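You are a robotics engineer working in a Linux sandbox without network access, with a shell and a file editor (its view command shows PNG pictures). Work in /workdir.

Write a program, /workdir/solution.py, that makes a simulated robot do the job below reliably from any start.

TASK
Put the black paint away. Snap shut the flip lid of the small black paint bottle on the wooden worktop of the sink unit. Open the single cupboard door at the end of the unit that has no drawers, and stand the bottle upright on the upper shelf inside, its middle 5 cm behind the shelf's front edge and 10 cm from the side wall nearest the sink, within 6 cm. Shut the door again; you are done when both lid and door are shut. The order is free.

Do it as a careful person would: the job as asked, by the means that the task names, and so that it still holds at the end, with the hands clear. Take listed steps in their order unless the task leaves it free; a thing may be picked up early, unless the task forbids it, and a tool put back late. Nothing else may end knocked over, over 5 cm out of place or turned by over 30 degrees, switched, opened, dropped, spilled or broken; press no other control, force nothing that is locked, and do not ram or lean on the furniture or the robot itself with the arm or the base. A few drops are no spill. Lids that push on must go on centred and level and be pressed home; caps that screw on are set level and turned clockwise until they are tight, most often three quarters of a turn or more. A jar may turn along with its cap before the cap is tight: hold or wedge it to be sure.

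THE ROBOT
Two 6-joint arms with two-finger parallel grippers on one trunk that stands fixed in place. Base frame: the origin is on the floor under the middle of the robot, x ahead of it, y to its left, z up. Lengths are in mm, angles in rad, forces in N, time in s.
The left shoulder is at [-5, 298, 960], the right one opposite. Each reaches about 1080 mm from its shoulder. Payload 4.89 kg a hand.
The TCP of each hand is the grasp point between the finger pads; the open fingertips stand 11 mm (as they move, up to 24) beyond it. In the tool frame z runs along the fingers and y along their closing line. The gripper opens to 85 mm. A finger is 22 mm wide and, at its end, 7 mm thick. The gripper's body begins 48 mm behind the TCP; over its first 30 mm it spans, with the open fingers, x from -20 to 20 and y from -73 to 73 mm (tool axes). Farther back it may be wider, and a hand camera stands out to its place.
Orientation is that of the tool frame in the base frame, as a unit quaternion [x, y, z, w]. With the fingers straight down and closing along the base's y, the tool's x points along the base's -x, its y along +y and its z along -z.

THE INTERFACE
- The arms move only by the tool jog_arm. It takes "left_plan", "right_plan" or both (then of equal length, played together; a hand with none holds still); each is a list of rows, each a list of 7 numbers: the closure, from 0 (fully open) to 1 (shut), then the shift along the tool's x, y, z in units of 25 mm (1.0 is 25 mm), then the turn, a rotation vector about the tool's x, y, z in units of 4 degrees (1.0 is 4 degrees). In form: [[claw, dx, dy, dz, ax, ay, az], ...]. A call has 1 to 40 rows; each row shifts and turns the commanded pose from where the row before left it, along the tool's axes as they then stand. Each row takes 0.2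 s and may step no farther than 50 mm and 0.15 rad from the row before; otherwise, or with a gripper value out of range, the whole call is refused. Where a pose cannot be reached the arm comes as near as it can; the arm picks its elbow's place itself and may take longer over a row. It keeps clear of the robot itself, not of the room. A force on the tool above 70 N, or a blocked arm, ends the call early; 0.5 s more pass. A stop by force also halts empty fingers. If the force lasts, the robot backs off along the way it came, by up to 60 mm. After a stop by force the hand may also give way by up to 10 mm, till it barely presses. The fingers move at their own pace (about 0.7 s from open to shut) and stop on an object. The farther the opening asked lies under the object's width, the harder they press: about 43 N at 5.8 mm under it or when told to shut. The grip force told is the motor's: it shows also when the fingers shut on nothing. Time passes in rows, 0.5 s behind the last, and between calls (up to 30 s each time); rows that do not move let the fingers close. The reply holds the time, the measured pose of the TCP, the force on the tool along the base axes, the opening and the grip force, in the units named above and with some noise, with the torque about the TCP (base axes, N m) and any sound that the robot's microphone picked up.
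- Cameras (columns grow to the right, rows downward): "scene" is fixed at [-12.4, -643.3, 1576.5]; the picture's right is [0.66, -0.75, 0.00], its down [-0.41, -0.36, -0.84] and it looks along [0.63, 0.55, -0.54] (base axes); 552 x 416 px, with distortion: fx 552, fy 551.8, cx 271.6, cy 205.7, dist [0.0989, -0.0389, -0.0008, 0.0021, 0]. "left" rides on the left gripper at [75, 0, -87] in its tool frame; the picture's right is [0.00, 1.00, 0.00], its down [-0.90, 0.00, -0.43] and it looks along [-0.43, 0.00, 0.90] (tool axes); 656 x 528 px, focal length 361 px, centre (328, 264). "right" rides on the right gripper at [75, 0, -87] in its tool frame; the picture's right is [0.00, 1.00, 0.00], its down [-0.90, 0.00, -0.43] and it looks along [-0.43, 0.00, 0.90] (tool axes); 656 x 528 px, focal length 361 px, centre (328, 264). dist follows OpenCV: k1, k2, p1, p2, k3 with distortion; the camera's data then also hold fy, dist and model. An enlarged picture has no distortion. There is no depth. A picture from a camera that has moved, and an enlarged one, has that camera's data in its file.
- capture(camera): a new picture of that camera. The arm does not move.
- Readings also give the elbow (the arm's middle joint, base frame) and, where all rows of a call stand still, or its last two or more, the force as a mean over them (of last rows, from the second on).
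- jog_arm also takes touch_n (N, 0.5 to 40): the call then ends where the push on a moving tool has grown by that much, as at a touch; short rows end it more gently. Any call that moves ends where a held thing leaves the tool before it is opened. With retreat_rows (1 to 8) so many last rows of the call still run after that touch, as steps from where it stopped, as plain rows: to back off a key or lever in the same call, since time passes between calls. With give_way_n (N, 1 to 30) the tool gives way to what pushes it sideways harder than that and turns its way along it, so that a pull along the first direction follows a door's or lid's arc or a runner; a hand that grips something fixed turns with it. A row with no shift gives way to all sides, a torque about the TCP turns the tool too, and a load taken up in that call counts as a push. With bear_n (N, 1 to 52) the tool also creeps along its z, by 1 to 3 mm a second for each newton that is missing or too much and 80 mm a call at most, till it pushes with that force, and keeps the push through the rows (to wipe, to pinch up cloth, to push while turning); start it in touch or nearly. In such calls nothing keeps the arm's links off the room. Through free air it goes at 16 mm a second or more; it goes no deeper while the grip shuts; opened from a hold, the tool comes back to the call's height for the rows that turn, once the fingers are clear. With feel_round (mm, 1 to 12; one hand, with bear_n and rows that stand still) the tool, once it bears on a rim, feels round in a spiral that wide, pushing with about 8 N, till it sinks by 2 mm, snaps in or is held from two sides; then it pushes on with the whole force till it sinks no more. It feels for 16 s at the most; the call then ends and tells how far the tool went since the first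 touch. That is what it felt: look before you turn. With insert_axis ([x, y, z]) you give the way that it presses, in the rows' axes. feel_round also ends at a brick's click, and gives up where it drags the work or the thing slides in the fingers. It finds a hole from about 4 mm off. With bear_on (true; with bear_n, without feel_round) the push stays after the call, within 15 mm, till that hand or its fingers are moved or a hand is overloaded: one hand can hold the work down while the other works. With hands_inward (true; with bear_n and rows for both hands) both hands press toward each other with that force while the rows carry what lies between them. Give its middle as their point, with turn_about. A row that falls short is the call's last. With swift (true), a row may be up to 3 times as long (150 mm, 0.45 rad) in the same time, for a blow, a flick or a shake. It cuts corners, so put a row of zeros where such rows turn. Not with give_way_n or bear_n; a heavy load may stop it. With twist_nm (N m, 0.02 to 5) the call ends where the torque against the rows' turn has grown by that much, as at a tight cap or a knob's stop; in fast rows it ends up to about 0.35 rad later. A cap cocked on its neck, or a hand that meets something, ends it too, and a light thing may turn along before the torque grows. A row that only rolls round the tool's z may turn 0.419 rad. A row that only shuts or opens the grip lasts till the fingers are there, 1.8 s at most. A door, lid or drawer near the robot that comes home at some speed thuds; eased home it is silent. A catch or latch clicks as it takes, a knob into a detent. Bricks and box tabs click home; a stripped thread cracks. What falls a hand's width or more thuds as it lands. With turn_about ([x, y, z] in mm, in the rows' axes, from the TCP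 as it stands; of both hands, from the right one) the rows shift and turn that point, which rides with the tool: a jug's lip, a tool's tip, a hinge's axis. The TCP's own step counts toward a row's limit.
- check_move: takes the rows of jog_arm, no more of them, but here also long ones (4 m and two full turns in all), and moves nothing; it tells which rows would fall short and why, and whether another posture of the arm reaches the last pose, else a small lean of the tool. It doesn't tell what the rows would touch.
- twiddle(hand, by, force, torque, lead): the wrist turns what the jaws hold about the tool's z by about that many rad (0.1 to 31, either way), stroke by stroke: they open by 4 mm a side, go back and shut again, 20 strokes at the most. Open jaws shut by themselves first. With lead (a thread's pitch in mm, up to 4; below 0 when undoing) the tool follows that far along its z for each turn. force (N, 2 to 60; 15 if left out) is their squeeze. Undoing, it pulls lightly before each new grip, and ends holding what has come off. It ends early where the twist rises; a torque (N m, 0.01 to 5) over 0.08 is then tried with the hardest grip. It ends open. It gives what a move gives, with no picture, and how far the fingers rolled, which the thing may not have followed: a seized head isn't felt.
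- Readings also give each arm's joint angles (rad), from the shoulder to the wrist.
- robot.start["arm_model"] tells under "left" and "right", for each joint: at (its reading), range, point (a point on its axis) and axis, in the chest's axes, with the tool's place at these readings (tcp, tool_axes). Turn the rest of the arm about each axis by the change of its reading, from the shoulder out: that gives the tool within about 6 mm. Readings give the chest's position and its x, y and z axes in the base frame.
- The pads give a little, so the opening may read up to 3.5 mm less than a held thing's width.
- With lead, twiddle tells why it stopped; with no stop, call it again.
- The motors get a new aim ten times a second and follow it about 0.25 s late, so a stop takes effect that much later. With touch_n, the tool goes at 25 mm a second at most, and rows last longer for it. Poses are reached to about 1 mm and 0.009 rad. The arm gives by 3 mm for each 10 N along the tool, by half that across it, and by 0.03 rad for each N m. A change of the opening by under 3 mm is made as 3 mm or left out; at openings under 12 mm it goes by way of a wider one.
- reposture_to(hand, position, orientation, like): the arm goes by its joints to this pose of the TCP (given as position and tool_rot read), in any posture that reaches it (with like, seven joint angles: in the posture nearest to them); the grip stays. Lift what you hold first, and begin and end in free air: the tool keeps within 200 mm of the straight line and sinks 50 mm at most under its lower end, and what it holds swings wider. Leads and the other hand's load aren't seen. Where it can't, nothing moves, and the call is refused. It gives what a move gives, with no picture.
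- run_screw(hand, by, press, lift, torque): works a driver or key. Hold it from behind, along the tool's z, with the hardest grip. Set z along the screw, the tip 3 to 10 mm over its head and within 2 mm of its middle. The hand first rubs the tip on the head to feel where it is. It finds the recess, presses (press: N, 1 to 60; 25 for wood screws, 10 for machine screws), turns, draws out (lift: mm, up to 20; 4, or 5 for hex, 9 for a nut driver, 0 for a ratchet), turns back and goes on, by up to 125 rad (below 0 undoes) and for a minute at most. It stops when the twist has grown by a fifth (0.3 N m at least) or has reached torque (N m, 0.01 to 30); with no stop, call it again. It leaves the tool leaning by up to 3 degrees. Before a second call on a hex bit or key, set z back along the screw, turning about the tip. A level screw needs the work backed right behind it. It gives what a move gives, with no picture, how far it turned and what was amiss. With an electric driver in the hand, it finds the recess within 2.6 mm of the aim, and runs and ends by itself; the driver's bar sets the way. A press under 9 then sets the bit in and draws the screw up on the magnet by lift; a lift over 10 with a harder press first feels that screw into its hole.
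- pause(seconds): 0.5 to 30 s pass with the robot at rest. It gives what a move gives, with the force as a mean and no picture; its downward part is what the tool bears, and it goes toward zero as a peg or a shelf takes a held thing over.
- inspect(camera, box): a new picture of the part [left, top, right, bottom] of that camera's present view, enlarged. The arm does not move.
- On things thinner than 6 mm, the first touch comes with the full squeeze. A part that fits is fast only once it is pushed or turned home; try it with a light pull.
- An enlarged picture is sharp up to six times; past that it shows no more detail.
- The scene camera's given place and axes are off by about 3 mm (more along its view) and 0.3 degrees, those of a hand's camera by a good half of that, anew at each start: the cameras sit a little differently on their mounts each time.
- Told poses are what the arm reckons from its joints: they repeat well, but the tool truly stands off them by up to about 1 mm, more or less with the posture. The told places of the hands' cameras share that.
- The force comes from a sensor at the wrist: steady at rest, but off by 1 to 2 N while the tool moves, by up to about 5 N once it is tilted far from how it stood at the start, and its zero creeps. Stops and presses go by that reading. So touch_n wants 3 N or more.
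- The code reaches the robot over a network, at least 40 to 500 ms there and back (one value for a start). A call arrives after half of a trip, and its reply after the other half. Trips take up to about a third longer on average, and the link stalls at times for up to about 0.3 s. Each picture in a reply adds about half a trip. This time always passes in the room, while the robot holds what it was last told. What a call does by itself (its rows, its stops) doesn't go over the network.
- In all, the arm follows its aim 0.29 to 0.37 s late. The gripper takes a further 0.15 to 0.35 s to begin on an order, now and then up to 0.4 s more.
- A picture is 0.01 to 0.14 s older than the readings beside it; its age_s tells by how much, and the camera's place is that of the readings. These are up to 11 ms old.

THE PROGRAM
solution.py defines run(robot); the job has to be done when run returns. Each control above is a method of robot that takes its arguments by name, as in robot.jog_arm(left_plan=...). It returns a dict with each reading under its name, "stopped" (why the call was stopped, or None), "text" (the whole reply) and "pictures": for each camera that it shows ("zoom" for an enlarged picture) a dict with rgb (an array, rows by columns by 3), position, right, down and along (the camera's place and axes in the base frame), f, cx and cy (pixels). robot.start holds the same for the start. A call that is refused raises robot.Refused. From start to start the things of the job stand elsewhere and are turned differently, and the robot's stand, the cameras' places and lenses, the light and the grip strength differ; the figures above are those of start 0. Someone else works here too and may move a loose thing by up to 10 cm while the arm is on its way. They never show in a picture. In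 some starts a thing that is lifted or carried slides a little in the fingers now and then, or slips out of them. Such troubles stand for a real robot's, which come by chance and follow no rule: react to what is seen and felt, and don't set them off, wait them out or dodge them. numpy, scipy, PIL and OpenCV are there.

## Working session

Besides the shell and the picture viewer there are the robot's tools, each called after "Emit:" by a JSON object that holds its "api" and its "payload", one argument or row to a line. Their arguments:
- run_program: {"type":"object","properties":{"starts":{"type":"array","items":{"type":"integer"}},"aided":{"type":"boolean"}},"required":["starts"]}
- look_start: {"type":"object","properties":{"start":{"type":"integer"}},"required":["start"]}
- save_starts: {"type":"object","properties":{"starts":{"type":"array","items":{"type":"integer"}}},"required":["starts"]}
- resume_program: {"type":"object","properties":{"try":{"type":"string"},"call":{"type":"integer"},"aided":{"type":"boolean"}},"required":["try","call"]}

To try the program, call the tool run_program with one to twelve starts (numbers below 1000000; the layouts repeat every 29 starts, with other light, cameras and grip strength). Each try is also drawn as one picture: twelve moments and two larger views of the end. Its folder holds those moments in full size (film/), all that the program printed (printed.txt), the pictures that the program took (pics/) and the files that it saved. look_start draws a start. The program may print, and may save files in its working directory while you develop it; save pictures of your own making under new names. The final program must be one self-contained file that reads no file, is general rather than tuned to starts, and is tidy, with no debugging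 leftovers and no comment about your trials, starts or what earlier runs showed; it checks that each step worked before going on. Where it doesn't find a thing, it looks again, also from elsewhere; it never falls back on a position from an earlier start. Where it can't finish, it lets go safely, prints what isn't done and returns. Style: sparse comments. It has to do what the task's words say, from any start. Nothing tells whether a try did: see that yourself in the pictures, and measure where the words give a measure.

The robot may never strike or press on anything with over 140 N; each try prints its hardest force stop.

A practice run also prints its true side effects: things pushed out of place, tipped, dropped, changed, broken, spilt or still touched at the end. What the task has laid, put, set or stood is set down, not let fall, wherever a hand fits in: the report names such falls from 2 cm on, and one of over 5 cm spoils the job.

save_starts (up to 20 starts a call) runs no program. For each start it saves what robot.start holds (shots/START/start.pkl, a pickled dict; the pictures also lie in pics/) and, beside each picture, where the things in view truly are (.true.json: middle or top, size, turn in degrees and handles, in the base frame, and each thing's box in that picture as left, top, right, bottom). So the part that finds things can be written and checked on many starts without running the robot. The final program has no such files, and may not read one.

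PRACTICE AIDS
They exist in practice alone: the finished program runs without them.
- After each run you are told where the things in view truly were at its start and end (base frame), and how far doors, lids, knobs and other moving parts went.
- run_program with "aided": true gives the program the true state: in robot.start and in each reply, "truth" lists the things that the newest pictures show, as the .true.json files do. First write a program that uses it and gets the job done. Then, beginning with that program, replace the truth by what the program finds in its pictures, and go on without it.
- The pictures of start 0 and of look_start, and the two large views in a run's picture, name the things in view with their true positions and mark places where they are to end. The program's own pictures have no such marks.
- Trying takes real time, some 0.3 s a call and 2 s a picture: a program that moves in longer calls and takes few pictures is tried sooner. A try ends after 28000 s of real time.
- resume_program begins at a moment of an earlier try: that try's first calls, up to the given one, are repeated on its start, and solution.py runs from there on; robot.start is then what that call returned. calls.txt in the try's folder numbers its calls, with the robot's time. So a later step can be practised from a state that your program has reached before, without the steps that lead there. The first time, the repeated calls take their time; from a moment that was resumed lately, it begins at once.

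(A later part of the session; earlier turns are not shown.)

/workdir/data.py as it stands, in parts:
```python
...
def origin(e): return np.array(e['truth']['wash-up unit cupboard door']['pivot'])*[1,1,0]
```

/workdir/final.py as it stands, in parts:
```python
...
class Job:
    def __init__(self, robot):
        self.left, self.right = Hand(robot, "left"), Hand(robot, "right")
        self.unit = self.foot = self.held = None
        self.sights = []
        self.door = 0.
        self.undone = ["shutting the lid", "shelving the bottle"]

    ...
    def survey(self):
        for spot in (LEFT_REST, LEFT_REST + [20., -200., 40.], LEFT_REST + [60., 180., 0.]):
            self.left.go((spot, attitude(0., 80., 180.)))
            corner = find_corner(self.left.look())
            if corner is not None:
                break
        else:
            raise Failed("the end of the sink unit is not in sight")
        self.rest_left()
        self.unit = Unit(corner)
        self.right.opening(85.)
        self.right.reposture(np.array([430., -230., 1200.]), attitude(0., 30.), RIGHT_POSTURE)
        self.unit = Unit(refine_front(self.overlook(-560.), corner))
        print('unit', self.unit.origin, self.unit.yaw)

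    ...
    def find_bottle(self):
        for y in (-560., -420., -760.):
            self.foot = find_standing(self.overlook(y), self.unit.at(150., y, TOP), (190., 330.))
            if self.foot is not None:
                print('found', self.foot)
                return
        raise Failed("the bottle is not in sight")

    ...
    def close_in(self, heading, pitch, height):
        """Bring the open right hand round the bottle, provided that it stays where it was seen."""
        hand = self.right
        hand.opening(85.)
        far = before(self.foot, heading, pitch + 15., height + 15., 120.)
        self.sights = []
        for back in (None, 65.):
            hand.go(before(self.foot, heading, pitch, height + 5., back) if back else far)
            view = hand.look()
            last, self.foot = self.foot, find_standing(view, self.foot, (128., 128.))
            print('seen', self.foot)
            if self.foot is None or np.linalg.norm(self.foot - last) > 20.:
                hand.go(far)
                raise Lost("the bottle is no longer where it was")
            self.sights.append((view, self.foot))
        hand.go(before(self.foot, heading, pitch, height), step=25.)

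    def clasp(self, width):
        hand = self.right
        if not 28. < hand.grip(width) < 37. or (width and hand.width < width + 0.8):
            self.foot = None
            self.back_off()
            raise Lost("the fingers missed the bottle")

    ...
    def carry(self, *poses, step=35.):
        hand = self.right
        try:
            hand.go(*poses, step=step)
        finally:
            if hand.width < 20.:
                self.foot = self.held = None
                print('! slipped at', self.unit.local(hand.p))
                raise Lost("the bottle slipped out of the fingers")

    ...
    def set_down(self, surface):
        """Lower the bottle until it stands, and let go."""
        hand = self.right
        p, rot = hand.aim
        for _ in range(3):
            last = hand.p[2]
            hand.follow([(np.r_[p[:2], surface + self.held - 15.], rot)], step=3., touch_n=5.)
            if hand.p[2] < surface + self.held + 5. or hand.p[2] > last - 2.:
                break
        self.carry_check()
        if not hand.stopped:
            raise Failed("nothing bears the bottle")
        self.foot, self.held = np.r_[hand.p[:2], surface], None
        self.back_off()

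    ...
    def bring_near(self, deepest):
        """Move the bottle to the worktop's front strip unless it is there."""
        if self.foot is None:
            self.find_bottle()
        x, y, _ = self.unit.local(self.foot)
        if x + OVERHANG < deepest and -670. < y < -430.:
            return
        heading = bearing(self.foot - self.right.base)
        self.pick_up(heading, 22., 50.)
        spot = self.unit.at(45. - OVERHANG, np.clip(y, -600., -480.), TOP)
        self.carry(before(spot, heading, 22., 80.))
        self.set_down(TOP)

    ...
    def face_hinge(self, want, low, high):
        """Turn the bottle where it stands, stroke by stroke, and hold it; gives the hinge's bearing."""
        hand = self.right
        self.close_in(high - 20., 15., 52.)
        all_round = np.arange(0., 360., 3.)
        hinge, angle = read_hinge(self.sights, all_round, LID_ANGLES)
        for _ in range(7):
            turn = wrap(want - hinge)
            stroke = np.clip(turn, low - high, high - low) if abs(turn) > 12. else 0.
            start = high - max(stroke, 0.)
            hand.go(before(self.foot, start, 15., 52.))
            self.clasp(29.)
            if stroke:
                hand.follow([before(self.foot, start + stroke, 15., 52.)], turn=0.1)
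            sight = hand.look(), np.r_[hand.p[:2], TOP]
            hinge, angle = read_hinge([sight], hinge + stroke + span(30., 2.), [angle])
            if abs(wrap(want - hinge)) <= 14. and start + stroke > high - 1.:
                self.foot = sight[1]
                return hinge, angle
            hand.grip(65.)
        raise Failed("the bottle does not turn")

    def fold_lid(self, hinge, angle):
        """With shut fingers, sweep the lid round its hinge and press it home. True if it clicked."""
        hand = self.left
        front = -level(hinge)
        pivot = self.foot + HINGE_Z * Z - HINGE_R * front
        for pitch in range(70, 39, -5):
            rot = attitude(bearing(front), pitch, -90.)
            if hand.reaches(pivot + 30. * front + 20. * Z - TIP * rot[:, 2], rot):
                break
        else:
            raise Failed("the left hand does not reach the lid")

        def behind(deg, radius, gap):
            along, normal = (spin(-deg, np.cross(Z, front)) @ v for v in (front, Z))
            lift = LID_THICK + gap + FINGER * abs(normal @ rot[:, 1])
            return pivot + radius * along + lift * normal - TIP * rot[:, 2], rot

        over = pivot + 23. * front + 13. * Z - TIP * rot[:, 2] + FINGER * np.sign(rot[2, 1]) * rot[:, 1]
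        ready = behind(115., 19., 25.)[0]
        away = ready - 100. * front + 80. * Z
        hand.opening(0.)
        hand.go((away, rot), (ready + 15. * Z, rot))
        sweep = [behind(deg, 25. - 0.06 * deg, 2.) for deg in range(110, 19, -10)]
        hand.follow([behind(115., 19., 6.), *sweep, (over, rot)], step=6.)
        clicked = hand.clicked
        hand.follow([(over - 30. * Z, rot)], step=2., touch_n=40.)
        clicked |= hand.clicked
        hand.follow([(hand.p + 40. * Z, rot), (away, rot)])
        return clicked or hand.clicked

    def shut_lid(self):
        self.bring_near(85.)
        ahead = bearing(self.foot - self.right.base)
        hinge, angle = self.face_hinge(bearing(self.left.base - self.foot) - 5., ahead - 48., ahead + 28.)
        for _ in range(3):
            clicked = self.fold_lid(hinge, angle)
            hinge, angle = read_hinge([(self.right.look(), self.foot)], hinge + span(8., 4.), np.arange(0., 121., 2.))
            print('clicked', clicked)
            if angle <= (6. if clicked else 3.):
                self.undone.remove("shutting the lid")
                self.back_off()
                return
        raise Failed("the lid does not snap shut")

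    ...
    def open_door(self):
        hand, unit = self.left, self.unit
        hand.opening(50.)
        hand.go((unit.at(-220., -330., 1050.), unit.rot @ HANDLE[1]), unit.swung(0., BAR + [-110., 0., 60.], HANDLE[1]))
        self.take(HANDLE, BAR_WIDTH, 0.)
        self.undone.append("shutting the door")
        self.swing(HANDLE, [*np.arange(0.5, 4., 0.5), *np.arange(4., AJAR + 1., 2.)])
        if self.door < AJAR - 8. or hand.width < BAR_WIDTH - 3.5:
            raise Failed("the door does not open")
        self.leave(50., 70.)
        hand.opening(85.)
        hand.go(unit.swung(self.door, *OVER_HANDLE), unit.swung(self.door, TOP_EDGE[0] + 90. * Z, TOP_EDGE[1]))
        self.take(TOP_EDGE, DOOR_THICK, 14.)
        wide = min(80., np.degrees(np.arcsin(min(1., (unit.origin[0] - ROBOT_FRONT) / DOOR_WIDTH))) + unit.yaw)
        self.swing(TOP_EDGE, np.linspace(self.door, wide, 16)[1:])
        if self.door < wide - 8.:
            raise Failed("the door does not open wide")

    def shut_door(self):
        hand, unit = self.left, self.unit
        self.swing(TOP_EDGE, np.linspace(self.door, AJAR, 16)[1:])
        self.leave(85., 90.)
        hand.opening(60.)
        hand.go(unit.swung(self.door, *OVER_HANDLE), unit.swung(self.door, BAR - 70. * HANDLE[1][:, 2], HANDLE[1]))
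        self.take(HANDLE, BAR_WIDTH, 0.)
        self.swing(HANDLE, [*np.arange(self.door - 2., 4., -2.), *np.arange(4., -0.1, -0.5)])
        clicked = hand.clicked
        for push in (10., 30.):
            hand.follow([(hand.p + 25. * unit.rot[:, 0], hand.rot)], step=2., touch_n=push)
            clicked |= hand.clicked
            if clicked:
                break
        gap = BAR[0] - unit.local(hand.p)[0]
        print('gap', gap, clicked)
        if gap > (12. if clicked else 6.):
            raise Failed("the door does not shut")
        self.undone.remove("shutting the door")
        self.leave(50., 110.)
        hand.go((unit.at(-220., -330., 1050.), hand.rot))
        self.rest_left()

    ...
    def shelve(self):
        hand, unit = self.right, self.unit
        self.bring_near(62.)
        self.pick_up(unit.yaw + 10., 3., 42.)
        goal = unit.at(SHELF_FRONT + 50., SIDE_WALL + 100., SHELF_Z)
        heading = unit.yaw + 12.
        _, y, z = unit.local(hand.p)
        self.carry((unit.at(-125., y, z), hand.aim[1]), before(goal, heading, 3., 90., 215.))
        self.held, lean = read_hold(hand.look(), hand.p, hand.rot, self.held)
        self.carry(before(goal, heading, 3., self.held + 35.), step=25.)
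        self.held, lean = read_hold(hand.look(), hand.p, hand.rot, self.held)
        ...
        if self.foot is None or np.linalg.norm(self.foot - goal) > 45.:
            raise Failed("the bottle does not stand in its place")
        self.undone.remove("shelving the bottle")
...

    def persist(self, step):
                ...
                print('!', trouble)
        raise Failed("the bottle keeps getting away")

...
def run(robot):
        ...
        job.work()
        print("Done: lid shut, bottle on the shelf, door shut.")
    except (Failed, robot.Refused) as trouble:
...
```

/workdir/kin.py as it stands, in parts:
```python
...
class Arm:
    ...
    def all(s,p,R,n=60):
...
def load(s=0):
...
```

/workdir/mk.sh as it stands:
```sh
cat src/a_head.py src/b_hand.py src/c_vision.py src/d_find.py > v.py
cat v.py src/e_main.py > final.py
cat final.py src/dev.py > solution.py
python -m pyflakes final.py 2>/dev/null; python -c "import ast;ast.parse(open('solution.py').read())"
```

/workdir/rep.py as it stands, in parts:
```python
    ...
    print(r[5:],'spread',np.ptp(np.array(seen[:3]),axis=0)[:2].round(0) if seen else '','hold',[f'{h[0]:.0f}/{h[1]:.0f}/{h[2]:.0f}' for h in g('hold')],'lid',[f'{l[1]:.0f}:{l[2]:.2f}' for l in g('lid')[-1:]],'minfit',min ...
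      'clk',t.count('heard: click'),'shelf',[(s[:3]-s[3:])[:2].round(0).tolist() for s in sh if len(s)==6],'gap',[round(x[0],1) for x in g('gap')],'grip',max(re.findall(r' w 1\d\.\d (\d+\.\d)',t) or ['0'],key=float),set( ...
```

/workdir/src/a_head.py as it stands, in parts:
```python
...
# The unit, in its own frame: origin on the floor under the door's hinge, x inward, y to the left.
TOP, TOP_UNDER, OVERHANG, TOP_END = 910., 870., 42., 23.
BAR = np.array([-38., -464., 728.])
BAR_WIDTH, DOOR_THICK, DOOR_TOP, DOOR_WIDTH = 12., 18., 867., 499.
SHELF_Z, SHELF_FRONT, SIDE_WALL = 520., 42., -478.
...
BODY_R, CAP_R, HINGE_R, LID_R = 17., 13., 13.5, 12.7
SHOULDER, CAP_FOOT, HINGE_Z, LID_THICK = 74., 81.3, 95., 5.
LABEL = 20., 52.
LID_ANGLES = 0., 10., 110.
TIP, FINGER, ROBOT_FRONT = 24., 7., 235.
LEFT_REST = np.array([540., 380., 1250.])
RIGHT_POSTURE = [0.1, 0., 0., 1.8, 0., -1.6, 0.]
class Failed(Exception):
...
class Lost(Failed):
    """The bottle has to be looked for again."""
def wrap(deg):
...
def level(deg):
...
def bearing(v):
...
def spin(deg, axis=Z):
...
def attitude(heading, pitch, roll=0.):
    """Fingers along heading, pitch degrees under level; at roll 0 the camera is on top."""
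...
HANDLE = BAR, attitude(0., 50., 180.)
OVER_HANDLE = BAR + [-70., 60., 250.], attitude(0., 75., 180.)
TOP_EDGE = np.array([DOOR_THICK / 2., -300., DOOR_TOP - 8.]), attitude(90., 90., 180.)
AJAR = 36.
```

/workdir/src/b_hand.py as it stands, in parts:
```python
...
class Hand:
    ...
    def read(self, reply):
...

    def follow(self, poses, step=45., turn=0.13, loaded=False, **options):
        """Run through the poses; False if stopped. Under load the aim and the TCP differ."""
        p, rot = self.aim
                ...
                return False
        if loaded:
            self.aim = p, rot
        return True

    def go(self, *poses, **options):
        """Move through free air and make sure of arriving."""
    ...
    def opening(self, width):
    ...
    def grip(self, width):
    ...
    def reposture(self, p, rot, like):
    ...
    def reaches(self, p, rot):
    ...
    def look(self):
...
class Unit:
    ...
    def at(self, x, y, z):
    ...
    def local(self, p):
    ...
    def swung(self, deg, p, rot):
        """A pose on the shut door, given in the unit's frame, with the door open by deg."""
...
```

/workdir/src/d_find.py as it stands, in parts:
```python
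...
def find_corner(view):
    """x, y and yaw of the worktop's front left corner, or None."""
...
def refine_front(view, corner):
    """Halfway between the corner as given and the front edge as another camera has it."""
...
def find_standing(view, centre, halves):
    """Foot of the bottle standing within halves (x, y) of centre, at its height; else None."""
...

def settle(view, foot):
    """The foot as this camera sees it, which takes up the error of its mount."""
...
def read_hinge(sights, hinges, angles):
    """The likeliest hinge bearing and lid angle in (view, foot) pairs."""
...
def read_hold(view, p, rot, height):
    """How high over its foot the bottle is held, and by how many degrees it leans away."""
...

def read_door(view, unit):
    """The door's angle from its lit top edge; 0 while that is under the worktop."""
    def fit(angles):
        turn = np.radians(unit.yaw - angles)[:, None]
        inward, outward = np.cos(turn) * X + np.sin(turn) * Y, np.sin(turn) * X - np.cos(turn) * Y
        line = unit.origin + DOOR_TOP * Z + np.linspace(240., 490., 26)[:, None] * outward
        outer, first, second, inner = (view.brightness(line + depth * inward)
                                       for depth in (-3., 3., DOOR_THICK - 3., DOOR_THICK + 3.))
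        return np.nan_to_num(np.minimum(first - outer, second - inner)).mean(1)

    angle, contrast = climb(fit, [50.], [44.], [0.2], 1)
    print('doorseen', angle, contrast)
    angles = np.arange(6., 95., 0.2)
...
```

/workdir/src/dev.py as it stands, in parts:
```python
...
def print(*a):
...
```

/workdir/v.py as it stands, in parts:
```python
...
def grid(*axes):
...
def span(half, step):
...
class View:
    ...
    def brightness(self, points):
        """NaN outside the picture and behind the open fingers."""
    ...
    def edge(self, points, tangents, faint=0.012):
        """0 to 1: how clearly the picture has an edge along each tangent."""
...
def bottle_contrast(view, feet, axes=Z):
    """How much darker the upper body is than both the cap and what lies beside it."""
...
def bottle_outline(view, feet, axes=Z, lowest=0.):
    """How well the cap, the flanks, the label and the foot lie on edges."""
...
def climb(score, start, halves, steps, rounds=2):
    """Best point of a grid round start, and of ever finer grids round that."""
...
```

```bash
cd /workdir && python - <<'E'
s=open('src/d_find.py').read()
i=s.index('def read_door')
s=s[:i]+'''def read_door(view, unit):
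    """The door's angle from its lit top edge; 0 while that is under the worktop."""
    angles = np.arange(6., 95., 0.2)
    turn = np.radians(unit.yaw - angles)[:, None, None]
    inward, outward = np.cos(turn) * X + np.sin(turn) * Y, np.sin(turn) * X - np.cos(turn) * Y
    line = unit.origin + DOOR_TOP * Z + np.linspace(240., 490., 26)[:, None] * outward
    outer, first, second, inner = (view.brightness(line + depth * inward)
                                   for depth in (-3., 3., DOOR_THICK - 3., DOOR_THICK + 3.))
    scores = np.nan_to_num(np.minimum(first - outer, second - inner)).mean(1)
    print('doorseen', angles[scores.argmax()], scores.max())
    return float(angles[scores > 0.7 * scores.max()].mean()) if scores.max() > 0.08 else 0.
'''
s=s.replace('''def settle(view, foot):''','''def find_lying(view, centre, halves):
    """Middle and bearing (foot to cap) of the bottle lying within halves (x, y) of centre; else None."""
    def poses(trials):
        axes = np.cos(np.radians(trials[:, 2:])) * X + np.sin(np.radians(trials[:, 2:])) * Y
        return centre + trials * [1., 1., 0.] + BODY_R * Z - MIDDLE * axes, axes

    def fit(trials):
        return bottle_outline(view, *poses(trials)) + 0.1 * bottle_contrast(view, *poses(trials))

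    trials = grid(span(halves[0], 6.), span(halves[1], 6.), np.arange(0., 360., 15.))
    contrast = np.hstack([bottle_contrast(view, *poses(part)) for part in np.array_split(trials, 24)])
    best, best_score = None, 0.33
    for _ in range(6):
        guess = trials[np.argmax(contrast)]
        found, score = climb(fit, guess, (9., 9., 16.), (1.5, 1.5, 4.), 3)
        if score > best_score and bottle_contrast(view, *poses(found[None]))[0] > 0.3:
            best, best_score = (centre + found * [1., 1., 0.] + BODY_R * Z, found[2]), score
        contrast[np.linalg.norm((trials - guess) * [1., 1., 0.5], axis=1) < 15.] = 0.
    print('lying', best, best_score)
    return best


def settle(view, foot):''')
open('src/d_find.py','w').write(s)

s=open('src/a_head.py').read()
s=s.replace("SHOULDER, CAP_FOOT, HINGE_Z, LID_THICK = 74., 81.3, 95., 5.","MIDDLE, SHOULDER, CAP_FOOT, HINGE_Z, LID_THICK = 45., 74., 81.3, 95., 5.")
s=s.replace("AJAR = 36.\n","").replace("TOP, TOP_UNDER, OVERHANG, TOP_END = 910., 870., 42., 23.","TOP, OVERHANG, TOP_END = 910., 42., 23.")
open('src/a_head.py','w').write(s)

s=open('src/b_hand.py').read()
s=s.replace('''    def follow(self, poses, step=45., turn=0.13, loaded=False, **options):
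        """Run through the poses; False if stopped. Under load the aim and the TCP differ."""''','''    def follow(self, poses, step=45., turn=0.13, **options):
        """Run through the poses; False if stopped."""''')
s=s.replace('''        if loaded:
            self.aim = p, rot
''','')
open('src/b_hand.py','w').write(s)
E
cat > src/e_main.py <<'E'


def before(foot, heading, pitch, height, back=0.):
    """The pose that holds a bottle at height over its foot, drawn back along the fingers."""
    rot = attitude(heading, pitch)
    return foot + height * Z - back * rot[:, 2], rot


class Job:
    def __init__(self, robot):
        self.left, self.right = Hand(robot, "left"), Hand(robot, "right")
        self.unit = None
        self.foot = None  # where the bottle was last seen standing
        self.held = None  # how high over its foot the right hand holds it
        self.sights = []
        self.door = self.ajar = 0.
        self.by_top_edge = False
        self.undone = {"shutting the lid", "shelving the bottle"}

    # Finding things

    def survey(self):
        for spot in (LEFT_REST, LEFT_REST + [20., -200., 40.], LEFT_REST + [60., 180., 0.]):
            self.left.go((spot, attitude(0., 80., 180.)))
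            corner = find_corner(self.left.look())
            if corner is not None:
                break
        else:
            raise Failed("the end of the sink unit is not in sight")
        self.rest_left()
        self.unit = Unit(corner)
        self.right.opening(85.)
        self.right.reposture(np.array([430., -230., 1200.]), attitude(0., 30.), RIGHT_POSTURE)
        self.unit = Unit(refine_front(self.overlook(-560.), corner))
        print('unit', self.unit.origin, self.unit.yaw)

    def overlook(self, y):
        self.right.opening(85.)
        self.right.go((self.unit.at(-260., y, 1130.), attitude(self.unit.yaw, 30.)))
        return self.right.look()

    def find_bottle(self):
        for y in (-560., -420., -760.):
            view, area = self.overlook(y), (self.unit.at(150., y, TOP), (190., 330.))
            self.foot = find_standing(view, *area)
            if self.foot is not None:
                print('found', self.foot)
                return
            lying = find_lying(view, *area)
            if lying is not None:
                return self.stand_up(*lying)
        raise Failed("the bottle is not in sight")

    def rest_left(self):
        self.left.go((LEFT_REST, attitude(0., 80., 180.)))

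    def rest_right(self):
        self.right.go((self.unit.at(-230., -750., 1080.), attitude(self.unit.yaw, 25.)))

    # Handling the bottle

    def lose(self, how):
        self.foot = self.held = None
        raise Lost(how)

    def close_in(self, heading, pitch, height):
        """Bring the open right hand round the bottle, provided that it stays where it was seen."""
        hand = self.right
        hand.opening(85.)
        far = before(self.foot, heading, pitch + 15., height + 15., 120.)
        self.sights = []
        for near in (False, True):
            hand.go(before(self.foot, heading, pitch, height + 5., 65.) if near else far)
            view = hand.look()
            foot = find_standing(view, self.foot, (40., 40.))
            print('seen', foot)
            if foot is None or np.linalg.norm(foot - self.foot) > 20.:
                hand.go(far)
                self.lose("the bottle is no longer where it was")
            self.foot = foot
            self.sights.append((view, foot))
        hand.go(before(self.foot, heading, pitch, height), step=25.)

    def clasp(self, width):
        if not 30. < self.right.grip(width) < 37.:
            self.back_off()
            self.lose("the fingers missed the bottle")

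    def back_off(self):
        hand = self.right
        hand.grip(60.)
        hand.go((hand.p - 110. * hand.rot[:, 2], hand.rot), step=25.)

    def check_hold(self):
        if self.right.width < 20. or (self.right.stopped and self.right.grip(0.) < 20.):
            print('! slipped at', self.unit.local(self.right.p))
            self.lose("the bottle slipped out of the fingers")

    def carry(self, *poses, step=35.):
        try:
            self.right.go(*poses, step=step)
        except Failed:
            self.check_hold()
            raise
        self.check_hold()

    def pick_up(self, heading, pitch, height):
        self.close_in(heading, pitch, height)
        self.clasp(0.)
        self.held = height
        self.carry(before(self.foot, heading, pitch, height + 40.), step=15.)

    def set_down(self, surface):
        """Lower the bottle until it stands, and let go."""
        hand = self.right
        p, rot = hand.aim
        for _ in range(3):
            last = hand.p[2]
            touched = not hand.follow([(np.r_[p[:2], surface + self.held - 15.], rot)], step=3., touch_n=5.)
            self.check_hold()
            if hand.p[2] < surface + self.held + 5. or hand.p[2] > last - 2.:
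                break
        if not touched:
            raise Failed("nothing bears the bottle")
        self.foot, self.held = np.r_[hand.p[:2], surface], None
        self.back_off()

    def front_spot(self, near):
        return self.unit.at(45. - OVERHANG, np.clip(self.unit.local(near)[1], -600., -480.), TOP)

    def bring_near(self, deepest):
        """Move the bottle to the worktop's front strip unless it is there."""
        if self.foot is None:
            self.find_bottle()
        x, y, _ = self.unit.local(self.foot)
        if x + OVERHANG > deepest or not -670. < y < -430.:
            heading = bearing(self.foot - self.right.base)
            self.pick_up(heading, 22., 50.)
            self.carry(before(self.front_spot(self.foot), heading, 22., 90.))
            self.set_down(TOP)

    def stand_up(self, middle, lie):
        """Take the fallen bottle from above and tip it upright."""
        hand = self.right
        heading = bearing(middle - hand.base)
        for lean in (25., 15., 5.):
            rot = attitude(lie, 90. + lean)
            if all(hand.reaches(middle - 11. * rot[:, 2] + up * Z, rot) for up in (0., 75.)):
                break
        else:
            raise Failed("the fallen bottle is out of reach")
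        over = middle + 110. * Z - 30. * level(heading)
        swivel = heading + np.linspace(0., wrap(lie - heading), 4)
        hand.go((over + 60. * Z - 60. * level(heading), attitude(heading, 60.)),
                *((over, attitude(deg, 90.)) for deg in swivel), (middle + 75. * Z - 11. * rot[:, 2], rot))
        lying = find_lying(hand.look(), middle - BODY_R * Z, (30., 30.))
        if lying is None or abs(wrap(lying[1] - lie)) > 25.:
            hand.go(*((over, attitude(deg, 90.)) for deg in swivel[::-1]))
            self.lose("the fallen bottle has rolled on")
        middle, rot = lying[0], attitude(lying[1], 90. + lean)
        hand.opening(62.)
        hand.go((middle + 40. * Z - 11. * rot[:, 2], rot))
        hand.follow([(middle - 11. * rot[:, 2], rot)], step=5., touch_n=6.)
        self.clasp(0.)
        self.held = MIDDLE + 11. * np.sin(np.radians(lean))
        self.carry((hand.p + 70. * Z, rot), *((over, attitude(deg, 90.)) for deg in swivel[::-1]),
                   before(self.front_spot(middle), heading, lean, 110., 11.))
        self.set_down(TOP)

    # The lid

    def face_hinge(self, want, low, high):
        """Turn the bottle where it stands, stroke by stroke, and hold it; gives the hinge's bearing."""
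        hand = self.right
        self.close_in(high - 20., 15., 52.)
        hinge, angle = read_hinge(self.sights, np.arange(0., 360., 3.), LID_ANGLES)
        for _ in range(7):
            turn = wrap(want - hinge)
            stroke = np.clip(turn, low - high, high - low) if abs(turn) > 12. else 0.
            start = high - max(stroke, 0.)
            hand.go(before(self.foot, start, 15., 52.))
            self.clasp(29.)
            if stroke:
                hand.follow([before(self.foot, start + stroke, 15., 52.)], turn=0.1)
            sight = hand.look(), np.r_[hand.p[:2], TOP]
            hinge, angle = read_hinge([sight], hinge + stroke + span(30., 2.), [angle])
            if abs(wrap(want - hinge)) <= 14. and stroke >= 0.:
                self.foot = sight[1]
                return hinge
            hand.grip(65.)
        raise Failed("the bottle does not turn")

    def fold_lid(self, hinge):
        """With shut fingers, sweep the lid round its hinge and press it home; True if it clicked."""
        hand = self.left
        front = -level(hinge)
        pivot = self.foot + HINGE_Z * Z - HINGE_R * front
        for pitch in range(70, 39, -5):
            rot = attitude(bearing(front), pitch, -90.)
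            if hand.reaches(pivot + 30. * front + 20. * Z - TIP * rot[:, 2], rot):
                break
        else:
            raise Failed("the left hand does not reach the lid")

        def behind(deg, radius, gap):
            along, normal = (spin(-deg, np.cross(Z, front)) @ v for v in (front, Z))
            lift = LID_THICK + gap + FINGER * abs(normal @ rot[:, 1])
            return pivot + radius * along + lift * normal - TIP * rot[:, 2], rot

        over = pivot + 23. * front + 12. * Z - TIP * rot[:, 2] + FINGER * np.sign(rot[2, 1]) * rot[:, 1]
        ready = behind(115., 19., 25.)[0]
        away = ready - 100. * front + 80. * Z
        hand.opening(0.)
        hand.go((away, rot), (ready + 15. * Z, rot))
        sweep = [behind(deg, 25. - 0.06 * deg, 2.) for deg in range(110, 19, -10)]
        hand.follow([behind(115., 19., 6.), *sweep, (over, rot)], step=6.)
        clicked = hand.clicked
        hand.follow([(over - 30. * Z, rot)], step=2., touch_n=40.)
        clicked |= hand.clicked
        hand.follow([(hand.p + 40. * Z, rot), (away, rot)])
        return clicked or hand.clicked

    def shut_lid(self):
        self.bring_near(85.)
        ahead = bearing(self.foot - self.right.base)
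        hinge = self.face_hinge(bearing(self.left.base - self.foot) - 5., ahead - 48., ahead + 28.)
        for _ in range(3):
            clicked = self.fold_lid(hinge)
            _, angle = read_hinge([(self.right.look(), self.foot)], [hinge], np.arange(0., 121., 2.))
            print('clicked', clicked)
            if angle <= (6. if clicked else 2.):
                self.undone.discard("shutting the lid")
                return self.back_off()
        raise Failed("the lid does not snap shut")

    # The door

    def take(self, grasp, thickness, squeeze):
        hand = self.left
        p, rot = self.unit.swung(self.door, *grasp)
        hand.go((p - 70. * rot[:, 2], rot), (p - 30. * rot[:, 2], rot))
        hand.follow([(p, rot)], touch_n=10.)
        return abs(hand.grip(squeeze) - thickness) < 3.5

    def swing(self, grasp, goal):
        """Lead the door to goal degrees, giving way to its arc, and slowly near the catch."""
        angles = np.r_[np.arange(0., 4., 0.5), np.arange(4., 40., 2.), np.arange(40., 95., 3.)]
        low, high = sorted((self.door, goal))
        between = angles[(angles > low + 0.3) & (angles < high - 0.3)][::1 if goal > self.door else -1]
        self.left.follow([self.unit.swung(deg, *grasp) for deg in (*between, goal)], give_way_n=10.)
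        self.door = wrap(bearing(grasp[0]) - bearing(self.unit.local(self.left.p)))
        print('door', self.door)

    def leave(self, width, back):
        hand = self.left
        hand.grip(width)
        hand.go((hand.p - back * hand.rot[:, 2], hand.rot), step=25.)

    def look_down_on_door(self):
        self.left.opening(85.)
        self.left.go(self.unit.swung(self.ajar, TOP_EDGE[0] + 90. * Z, TOP_EDGE[1]))
        self.door = read_door(self.left.look(), self.unit)

    def down_to_handle(self):
        self.left.opening(55.)
        self.left.go(self.unit.swung(max(self.door, self.ajar), *OVER_HANDLE))

    def up_from_handle(self):
        self.leave(55., 70.)
        self.left.go(self.unit.swung(max(self.door, self.ajar), *OVER_HANDLE))
        self.look_down_on_door()

    def open_door(self):
        """Pull it ajar by the handle; from there on the hand has room only at its top edge."""
        room = self.unit.origin[0] - ROBOT_FRONT
        wide = min(80., np.degrees(np.arcsin(min(1., room / DOOR_WIDTH))))
        self.ajar = min(36., wide / 2.)
        for _ in range(3):
            self.down_to_handle()
            if self.take(HANDLE, BAR_WIDTH, 0.):
                self.undone.add("shutting the door")
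                self.swing(HANDLE, self.ajar)
            self.up_from_handle()
            if self.door > self.ajar - 6.:
                break
        else:
            raise Failed("the door does not open")
        self.by_top_edge = self.take(TOP_EDGE, DOOR_THICK, 14.)
        if self.by_top_edge:
            self.swing(TOP_EDGE, wide)
        if self.door < wide - 8.:
            raise Failed("the door does not open wide")

    def shut_door(self):
        hand = self.left
        self.swing(TOP_EDGE, self.ajar)
        self.leave(85., 90.)
        self.by_top_edge = False
        self.look_down_on_door()
        for push in (10., 25., 40.):
            self.down_to_handle()
            if self.take(HANDLE, BAR_WIDTH, 0.):
                self.swing(HANDLE, 0.)
                clicked = hand.clicked
                hand.follow([(hand.p + 25. * self.unit.rot[:, 0], hand.rot)], step=2., touch_n=push)
                gap = BAR[0] - self.unit.local(hand.p)[0]
                print('gap', gap, clicked)
                if gap < (12. if clicked or hand.clicked else 6.) and (clicked or hand.clicked or push > 20.):
                    self.undone.discard("shutting the door")
            self.up_from_handle()
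            if self.door:
                self.undone.add("shutting the door")
            elif "shutting the door" not in self.undone:
                return self.rest_left()
        raise Failed("the door does not shut")

    # The shelf

    def place_pose(self, goal, lean):
        """Where to stand a bottle that leans in the fingers, within the arm's reach and room."""
        pitch = float(np.clip(3. - lean, -15., 15.)) if abs(lean) > 6. else 3.
        nearer = max(0., 2.2 * (pitch - 6.))
        for dx, dy in ((0., 0.), (10., 0.), (18., 10.), (22., 20.), (25., 32.)):
            spot = goal - self.unit.rot @ [max(dx, nearer), dy, 0.]
            for heading in self.unit.yaw + np.array([12., 20.]):
                if all(self.right.reaches(*before(spot, heading, pitch, up)) for up in (40., 100.)):
                    return spot, heading, pitch
        if pitch != 3.:
            return self.place_pose(goal, 0.)
        raise Failed("the place on the shelf is out of reach")

    def shelve(self):
        hand, unit = self.right, self.unit
        goal = unit.at(SHELF_FRONT + 50., SIDE_WALL + 100., SHELF_Z)
        self.bring_near(62.)
        self.pick_up(unit.yaw + 10., 3., 42.)
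        _, y, z = unit.local(hand.p)
        try:
            self.carry((unit.at(-125., y, z), hand.aim[1]), before(goal, unit.yaw + 12., 3., 90., 215.))
            lean = 0.
            for clearance in (35., 20.):
                self.held, more = read_hold(hand.look(), hand.p, hand.rot, self.held)
                lean = more + 3. - np.degrees(np.arcsin(-hand.rot[2, 2]))
                spot, heading, pitch = self.place_pose(goal, lean)
                self.carry(before(spot, heading, pitch, self.held + clearance), step=25.)
            self.set_down(SHELF_Z)
        except Lost:
            if unit.local(hand.p)[0] < SHELF_FRONT:
                self.withdraw()
                raise
            self.back_off()
        self.check_shelf(goal)
        self.withdraw()

    def check_shelf(self, goal):
        hand = self.right
        for shift in ([0., 0., 0.], [-40., 25., 50.]):
            hand.opening(85.)
            hand.go((hand.p + self.unit.rot @ shift, hand.rot))
            foot = find_standing(hand.look(), goal, (80., 80.))
            print('shelf', foot, goal)
            if foot is not None and np.linalg.norm(foot - goal) < 55.:
                return self.undone.discard("shelving the bottle")
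        raise Failed("the bottle does not stand in its place")

    def withdraw(self):
        """Take the right hand out of the cupboard and up past the worktop's edge."""
        hand, unit = self.right, self.unit
        x, y, z = unit.local(hand.p)
        if z < TOP:
            hand.go((unit.at(min(x, -150.), min(y, -430.), z + 20.), hand.rot),
                    (unit.at(-200., -600., TOP + 90.), hand.rot))

    # The whole

    def persist(self, step):
        for _ in range(5):
            try:
                return step()
            except Lost as trouble:
                print('!', trouble)
        raise Failed("the bottle keeps getting away")

    def work(self):
        self.survey()
        self.persist(self.shut_lid)
        self.rest_right()
        self.open_door()
        self.persist(self.shelve)
        self.rest_right()
        self.shut_door()


def run(robot):
    job = Job(robot)
    try:
        job.work()
        print("Done: lid shut, bottle on the shelf, door shut.")
    except (Failed, robot.Refused) as trouble:
        print(f"Not done: {', '.join(sorted(job.undone))} ({trouble}).")
E
sh mk.sh; python - <<'E'
from kin import *
A=load(); a=A['right']
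import pickle,glob
s=pickle.load(open('shots/0/start.pkl','rb')); print(np.round(s['arm_model']['right']['range'],2).tolist())
E
```

```text
[[-2.97, 2.97], [-1.66, 1.95], [0.0, 0.0], [0.03, 2.86], [-1.15, 4.76], [-2.97, 2.97], [-3.05, 3.05]]
```

Emit:
{"api": "run_program", "payload": {
  "starts": [45,46,47,48,58,59,60,61,62,63,64,65]
}}

```text
start 45: the program ran to its end; ended at 169 s after 83 calls; force stops 0; side effects: none; picture: runs/010_start45/film.png
truly, at the start (base frame, mm): wash-up unit cupboard door middle [727.0, 58.0, 510.0], turned to 0.0 degrees (shut 0.0, open 94.0); black paint bottle middle [702.0, -260.0, 956.0], turned -45.0 degrees; black paint bottle's cap middle [702.0, -260.0, 999.0], turned -45.0 degrees
truly, at the end (base frame, mm): wash-up unit cupboard door middle [727.0, 58.0, 510.0], turned to 0.0 degrees (shut 0.0, open 94.0)
truly, parts that move: wash-up unit cupboard door turns from 0 (shut) to 94 (open) degrees: 0 at the start, 0 to 75.8 on the way, 0 at the end; black paint flip lid turns from 0 (shut) to 165 (open) degrees: 110 at the start, -0 to 110 on the way, -0 at the end; left wash-up unit sink cupboard door turns from 0 (shut) to 94 (open) degrees: 0 at the start, 0 to 0 on the way, 0 at the end
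Done: lid shut, bottle on the shelf, door shut.

start 46: the program ran to its end; ended at 164 s after 91 calls; force stops 0; side effects: none; picture: runs/010_start46/film.png
truly, at the start (base frame, mm): black paint flip lid middle [745.0, -96.0, 1016.0], turned to 110.0 degrees (shut 0.0, open 165.0); wash-up unit cupboard door middle [777.0, 208.0, 510.0], turned to 0.0 degrees (shut 0.0, open 94.0); black paint bottle middle [754.0, -76.0, 956.0], turned 155.0 degrees; black paint bottle's cap middle [754.0, -76.0, 999.0], turned 155.0 degrees
truly, at the end (base frame, mm): wash-up unit cupboard door middle [777.0, 208.0, 510.0], turned to -0.0 degrees (shut 0.0, open 94.0)
truly, parts that move: black paint flip lid turns from 0 (shut) to 165 (open) degrees: 110 at the start, -0 to 110 on the way, -0 at the end; wash-up unit cupboard door turns from 0 (shut) to 94 (open) degrees: 0 at the start, 0 to 79.5 on the way, -0 at the end; left wash-up unit sink cupboard door turns from 0 (shut) to 94 (open) degrees: 0 at the start, 0 to 0 on the way, 0 at the end
Done: lid shut, bottle on the shelf, door shut.

start 47: the program ran to its end; ended at 170 s after 83 calls; force stops 0; side effects: none; picture: runs/010_start47/film.png
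truly, at the start (base frame, mm): black paint flip lid middle [773.0, -161.0, 1016.0], turned to 110.0 degrees (shut 0.0, open 165.0); wash-up unit cupboard door middle [777.0, 158.0, 510.0], turned to 0.0 degrees (shut 0.0, open 94.0); black paint bottle middle [754.0, -152.0, 956.0], turned -116.0 degrees; black paint bottle's cap middle [754.0, -152.0, 999.0], turned -116.0 degrees
truly, at the end (base frame, mm): wash-up unit cupboard door middle [777.0, 158.0, 510.0], turned to -0.0 degrees (shut 0.0, open 94.0)
truly, parts that move: black paint flip lid turns from 0 (shut) to 165 (open) degrees: 110 at the start, -0 to 110 on the way, -0 at the end; wash-up unit cupboard door turns from 0 (shut) to 94 (open) degrees: 0 at the start, 0 to 79.5 on the way, -0 at the end; left wash-up unit sink cupboard door turns from 0 (shut) to 94 (open) degrees: 0 at the start, 0 to 0 on the way, 0 at the end
Done: lid shut, bottle on the shelf, door shut.

start 48: the program ran to its end; ended at 190 s after 89 calls; force stops 0; side effects: none; picture: runs/010_start48/film.png
truly, at the start (base frame, mm): black paint flip lid middle [701.0, -154.0, 1016.0], turned to 110.0 degrees (shut 0.0, open 165.0); wash-up unit cupboard door middle [727.0, 58.0, 510.0], turned to 0.0 degrees (shut 0.0, open 94.0); black paint bottle middle [715.0, -138.0, 956.0], turned 139.0 degrees; black paint bottle's cap middle [715.0, -138.0, 999.0], turned 139.0 degrees
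truly, at the end (base frame, mm): wash-up unit cupboard door middle [727.0, 58.0, 510.0], turned to -0.0 degrees (shut 0.0, open 94.0)
truly, parts that move: black paint flip lid turns from 0 (shut) to 165 (open) degrees: 110 at the start, -0 to 110 on the way, -0 at the end; wash-up unit cupboard door turns from 0 (shut) to 94 (open) degrees: 0 at the start, 0 to 76.7 on the way, -0 at the end; left wash-up unit sink cupboard door turns from 0 (shut) to 94 (open) degrees: 0 at the start, 0 to 0 on the way, 0 at the end
Done: lid shut, bottle on the shelf, door shut.

start 58: the program ran to its end; ended at 176 s after 85 calls; force stops 0; side effects: none; picture: runs/010_start58/film.png
truly, at the start (base frame, mm): black paint flip lid middle [698.0, -223.0, 1016.0], turned to 110.0 degrees (shut 0.0, open 165.0); wash-up unit cupboard door middle [727.0, 158.0, 510.0], turned to 0.0 degrees (shut 0.0, open 94.0); black paint bottle middle [720.0, -223.0, 956.0], turned 90.0 degrees; black paint bottle's cap middle [720.0, -223.0, 999.0], turned 90.0 degrees; rag middle [889.0, 201.0, 913.0], its own corners [[1066.0, 43.0, 914.0], [1045.0, 366.0, 913.0], [723.0, 352.0, 914.0], [743.0, 29.0, 913.0]], 100% lying open
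truly, at the end (base frame, mm): wash-up unit cupboard door middle [727.0, 158.0, 510.0], turned to 0.0 degrees (shut 0.0, open 94.0)
truly, parts that move: black paint flip lid turns from 0 (shut) to 165 (open) degrees: 110 at the start, -0 to 110 on the way, -0 at the end; wash-up unit cupboard door turns from 0 (shut) to 94 (open) degrees: 0 at the start, 0 to 76 on the way, 0 at the end; left wash-up unit sink cupboard door turns from 0 (shut) to 94 (open) degrees: 0 at the start, 0 to 0 on the way, 0 at the end
Done: lid shut, bottle on the shelf, door shut.

start 59: the program ran to its end; ended at 169 s after 87 calls; force stops 0; side effects: none; picture: runs/010_start59/film.png
truly, at the start (base frame, mm): black paint flip lid middle [698.0, -235.0, 1016.0], turned to 110.0 degrees (shut 0.0, open 165.0); wash-up unit cupboard door middle [727.0, 158.0, 510.0], turned to 0.0 degrees (shut 0.0, open 94.0); black paint bottle middle [720.0, -235.0, 956.0], turned 90.0 degrees; black paint bottle's cap middle [720.0, -235.0, 999.0], turned 90.0 degrees
truly, at the end (base frame, mm): wash-up unit cupboard door middle [727.0, 158.0, 510.0], turned to -0.0 degrees (shut 0.0, open 94.0)
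truly, parts that move: black paint flip lid turns from 0 (shut) to 165 (open) degrees: 110 at the start, -0 to 110 on the way, -0 at the end; wash-up unit cupboard door turns from 0 (shut) to 94 (open) degrees: 0 at the start, 0 to 76.4 on the way, -0 at the end; left wash-up unit sink cupboard door turns from 0 (shut) to 94 (open) degrees: 0 at the start, 0 to 0 on the way, 0 at the end
Done: lid shut, bottle on the shelf, door shut.

start 60: the program ran to its end; ended at 206 s after 102 calls; force stops 0; side effects: none; picture: runs/010_start60/film.png
truly, at the start (base frame, mm): black paint flip lid middle [782.0, -166.0, 1016.0], turned to 110.0 degrees (shut 0.0, open 165.0); wash-up unit cupboard door middle [777.0, 108.0, 510.0], turned to 0.0 degrees (shut 0.0, open 94.0); black paint bottle middle [798.0, -151.0, 956.0], turned 132.0 degrees; black paint bottle's cap middle [798.0, -151.0, 999.0], turned 132.0 degrees
truly, at the end (base frame, mm): wash-up unit cupboard door middle [777.0, 108.0, 510.0], turned to 0.0 degrees (shut 0.0, open 94.0)
truly, parts that move: black paint flip lid turns from 0 (shut) to 165 (open) degrees: 110 at the start, -0 to 110 on the way, -0 at the end; wash-up unit cupboard door turns from 0 (shut) to 94 (open) degrees: 0 at the start, 0 to 79.3 on the way, 0 at the end; left wash-up unit sink cupboard door turns from 0 (shut) to 94 (open) degrees: 0 at the start, 0 to 0 on the way, 0 at the end
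Done: lid shut, bottle on the shelf, door shut.

start 61: the program ran to its end; ended at 155 s after 90 calls; force stops 0; side effects: none; picture: runs/010_start61/film.png
truly, at the start (base frame, mm): black paint flip lid middle [748.0, -165.0, 1016.0], turned to 110.0 degrees (shut 0.0, open 165.0); wash-up unit cupboard door middle [777.0, 208.0, 510.0], turned to 0.0 degrees (shut 0.0, open 94.0); black paint bottle middle [770.0, -165.0, 956.0], turned 90.0 degrees; black paint bottle's cap middle [770.0, -165.0, 999.0], turned 90.0 degrees
truly, at the end (base frame, mm): wash-up unit cupboard door middle [777.0, 208.0, 510.0], turned to -0.0 degrees (shut 0.0, open 94.0)
truly, parts that move: black paint flip lid turns from 0 (shut) to 165 (open) degrees: 110 at the start, -0 to 110 on the way, -0 at the end; wash-up unit cupboard door turns from 0 (shut) to 94 (open) degrees: 0 at the start, 0 to 79.8 on the way, -0 at the end; left wash-up unit sink cupboard door turns from 0 (shut) to 94 (open) degrees: 0 at the start, 0 to 0 on the way, 0 at the end
Done: lid shut, bottle on the shelf, door shut.

start 62: the program ran to its end; ended at 181 s after 98 calls; force stops 0; side effects: none; picture: runs/010_start62/film.png
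truly, at the start (base frame, mm): black paint flip lid middle [767.0, -105.0, 1016.0], turned to 110.0 degrees (shut 0.0, open 165.0); wash-up unit cupboard door middle [777.0, 158.0, 510.0], turned to 0.0 degrees (shut 0.0, open 94.0); black paint bottle middle [753.0, -89.0, 956.0], turned -138.0 degrees; black paint bottle's cap middle [753.0, -89.0, 999.0], turned -138.0 degrees
truly, at the end (base frame, mm): wash-up unit cupboard door middle [777.0, 158.0, 510.0], turned to 0.0 degrees (shut 0.0, open 94.0)
truly, parts that move: black paint flip lid turns from 0 (shut) to 165 (open) degrees: 110 at the start, -0 to 110 on the way, -0 at the end; wash-up unit cupboard door turns from 0 (shut) to 94 (open) degrees: 0 at the start, 0 to 79.7 on the way, 0 at the end; left wash-up unit sink cupboard door turns from 0 (shut) to 94 (open) degrees: 0 at the start, 0 to 0 on the way, 0 at the end
Done: lid shut, bottle on the shelf, door shut.

start 63: the program ran to its end; ended at 175 s after 89 calls; force stops 0; side effects: none; picture: runs/010_start63/film.png
truly, at the start (base frame, mm): black paint flip lid middle [719.0, -72.0, 1016.0], turned to 110.0 degrees (shut 0.0, open 165.0); wash-up unit cupboard door middle [727.0, 158.0, 510.0], turned to 0.0 degrees (shut 0.0, open 94.0); black paint bottle middle [737.0, -61.0, 956.0], turned 121.0 degrees; black paint bottle's cap middle [737.0, -61.0, 999.0], turned 121.0 degrees
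truly, at the end (base frame, mm): wash-up unit cupboard door middle [727.0, 158.0, 510.0], turned to 0.0 degrees (shut 0.0, open 94.0)
truly, parts that move: black paint flip lid turns from 0 (shut) to 165 (open) degrees: 110 at the start, -0 to 110 on the way, -0 at the end; wash-up unit cupboard door turns from 0 (shut) to 94 (open) degrees: 0 at the start, 0 to 76.2 on the way, 0 at the end; left wash-up unit sink cupboard door turns from 0 (shut) to 94 (open) degrees: 0 at the start, 0 to 0 on the way, 0 at the end
Done: lid shut, bottle on the shelf, door shut.

start 64: the program ran to its end; ended at 203 s after 104 calls; force stops 0; side effects: none; picture: runs/010_start64/film.png
truly, at the start (base frame, mm): black paint flip lid middle [795.0, -107.0, 1016.0], turned to 110.0 degrees (shut 0.0, open 165.0); wash-up unit cupboard door middle [777.0, 158.0, 510.0], turned to 0.0 degrees (shut 0.0, open 94.0); black paint bottle middle [789.0, -86.0, 956.0], turned -164.0 degrees; black paint bottle's cap middle [789.0, -86.0, 999.0], turned -164.0 degrees
truly, at the end (base frame, mm): wash-up unit cupboard door middle [777.0, 158.0, 510.0], turned to 0.0 degrees (shut 0.0, open 94.0)
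truly, parts that move: black paint flip lid turns from 0 (shut) to 165 (open) degrees: 110 at the start, -0 to 110 on the way, -0 at the end; wash-up unit cupboard door turns from 0 (shut) to 94 (open) degrees: 0 at the start, 0 to 79.5 on the way, 0 at the end; left wash-up unit sink cupboard door turns from 0 (shut) to 94 (open) degrees: 0 at the start, 0 to 0 on the way, 0 at the end
Done: lid shut, bottle on the shelf, door shut.

start 65: the program ran to its end; ended at 153 s after 88 calls; force stops 0; side effects: none; picture: runs/010_start65/film.png
truly, at the start (base frame, mm): black paint flip lid middle [773.0, -150.0, 1016.0], turned to 110.0 degrees (shut 0.0, open 165.0); wash-up unit cupboard door middle [777.0, 158.0, 510.0], turned to 0.0 degrees (shut 0.0, open 94.0); black paint bottle middle [754.0, -161.0, 956.0], turned -61.0 degrees; black paint bottle's cap middle [754.0, -161.0, 999.0], turned -61.0 degrees
truly, at the end (base frame, mm): wash-up unit cupboard door middle [777.0, 158.0, 510.0], turned to -0.0 degrees (shut 0.0, open 94.0)
truly, parts that move: black paint flip lid turns from 0 (shut) to 165 (open) degrees: 110 at the start, -0 to 110 on the way, -0 at the end; wash-up unit cupboard door turns from 0 (shut) to 94 (open) degrees: 0 at the start, 0 to 80 on the way, -0 at the end; left wash-up unit sink cupboard door turns from 0 (shut) to 94 (open) degrees: 0 at the start, 0 to 0 on the way, 0 at the end
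Done: lid shut, bottle on the shelf, door shut.
```

```bash
cd /workdir && sed -i "s/\[round(x\[0\],1) for x in g('gap')\]/[round(float(x[0]),1) for x in g('gap')]/" rep.py && python rep.py 010
```

```text
010_start45 spread [1. 1.] hold ['42/0/0', '42/-2/2'] lid ['2:0.49'] minfit 0.34 clk 2 shelf [[-2.0, 0.0]] gap [5.0] grip 36.1  
010_start46 spread [0. 1.] hold ['44/0/2', '46/3/2'] lid ['0:0.59'] minfit 0.35 clk 2 shelf [[-4.0, 1.0]] gap [1.7] grip 30.0  
010_start47 spread [1. 0.] hold ['42/0/0', '42/0/0'] lid ['0:0.56'] minfit 0.34 clk 2 shelf [[-1.0, -1.0]] gap [2.0] grip 37.0  
010_start48 spread [1. 1.] hold ['42/0/-1', '41/0/-2'] lid ['0:0.44'] minfit 0.32 clk 2 shelf [[-0.0, 1.0]] gap [4.8] grip 24.9  
010_start58 spread [1. 0.] hold ['44/-2/4', '43/-1/2'] lid ['0:0.59'] minfit 0.29 clk 2 shelf [[-3.0, -3.0]] gap [-0.1] grip 35.7  
010_start59 spread [1. 1.] hold ['42/-1/2', '42/0/2'] lid ['0:0.59'] minfit 0.19 clk 2 shelf [[-2.0, 0.0]] gap [3.9] grip 23.9  
010_start60 spread [3. 1.] hold ['42/0/3', '42/2/1'] lid ['2:0.56'] minfit 0.35 clk 2 shelf [[-4.0, 0.0]] gap [-0.9] grip 27.8  
010_start61 spread [2. 1.] hold ['42/-1/0', '42/-1/1'] lid ['0:0.60'] minfit 0.22 clk 2 shelf [[-3.0, -0.0]] gap [1.9] grip 26.0  
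010_start62 spread [1. 1.] hold ['44/0/4', '44/-1/4'] lid ['0:0.55'] minfit 0.3 clk 2 shelf [[-6.0, -2.0]] gap [2.2] grip 40.4  
010_start63 spread [1. 0.] hold ['43/2/2', '42/0/1'] lid ['0:0.49'] minfit 0.29 clk 2 shelf [[-1.0, -1.0]] gap [1.9] grip 28.0  
010_start64 spread [1. 1.] hold ['42/2/-3', '41/-1/-3'] lid ['0:0.54'] minfit 0.33 clk 2 shelf [[0.0, -2.0]] gap [1.9] grip 31.1  
010_start65 spread [3. 1.] hold ['41/0/-4', '40/-2/-3'] lid ['0:0.55'] minfit 0.4 clk 2 shelf [[1.0, 2.0]] gap [2.9] grip 41.9  
```

```bash
cd /workdir && cat > src/scenA.py <<'E'

_survey=Job.survey
def _s(self):
    _survey(self)
    rng=np.random.default_rng(int(abs(self.right.robot.start['pictures']['scene']['position'][0])*1000))
    self.find_bottle(); old=self.foot.copy(); x,y,_=self.unit.local(old)
    for _ in range(500):
        d=100*level(rng.uniform(-110,110)); nx,ny=x+d[0],y+d[1]
        if nx<-22: continue
        if nx>22 and ny<-575: continue
        if nx>60 and -585<ny<-480: continue
        break
    print('! stage move to',round(nx),round(ny))
    h=bearing(old-self.right.base)
    self.pick_up(h,22.,50.); self.carry(before(self.unit.at(nx,ny,TOP),h,22.,90.)); self.set_down(TOP)
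    self.overlook(-560.); self.foot=old
Job.survey=_s
E
cat final.py src/dev.py src/scenA.py > solution.py
```

```text
(no output)
```

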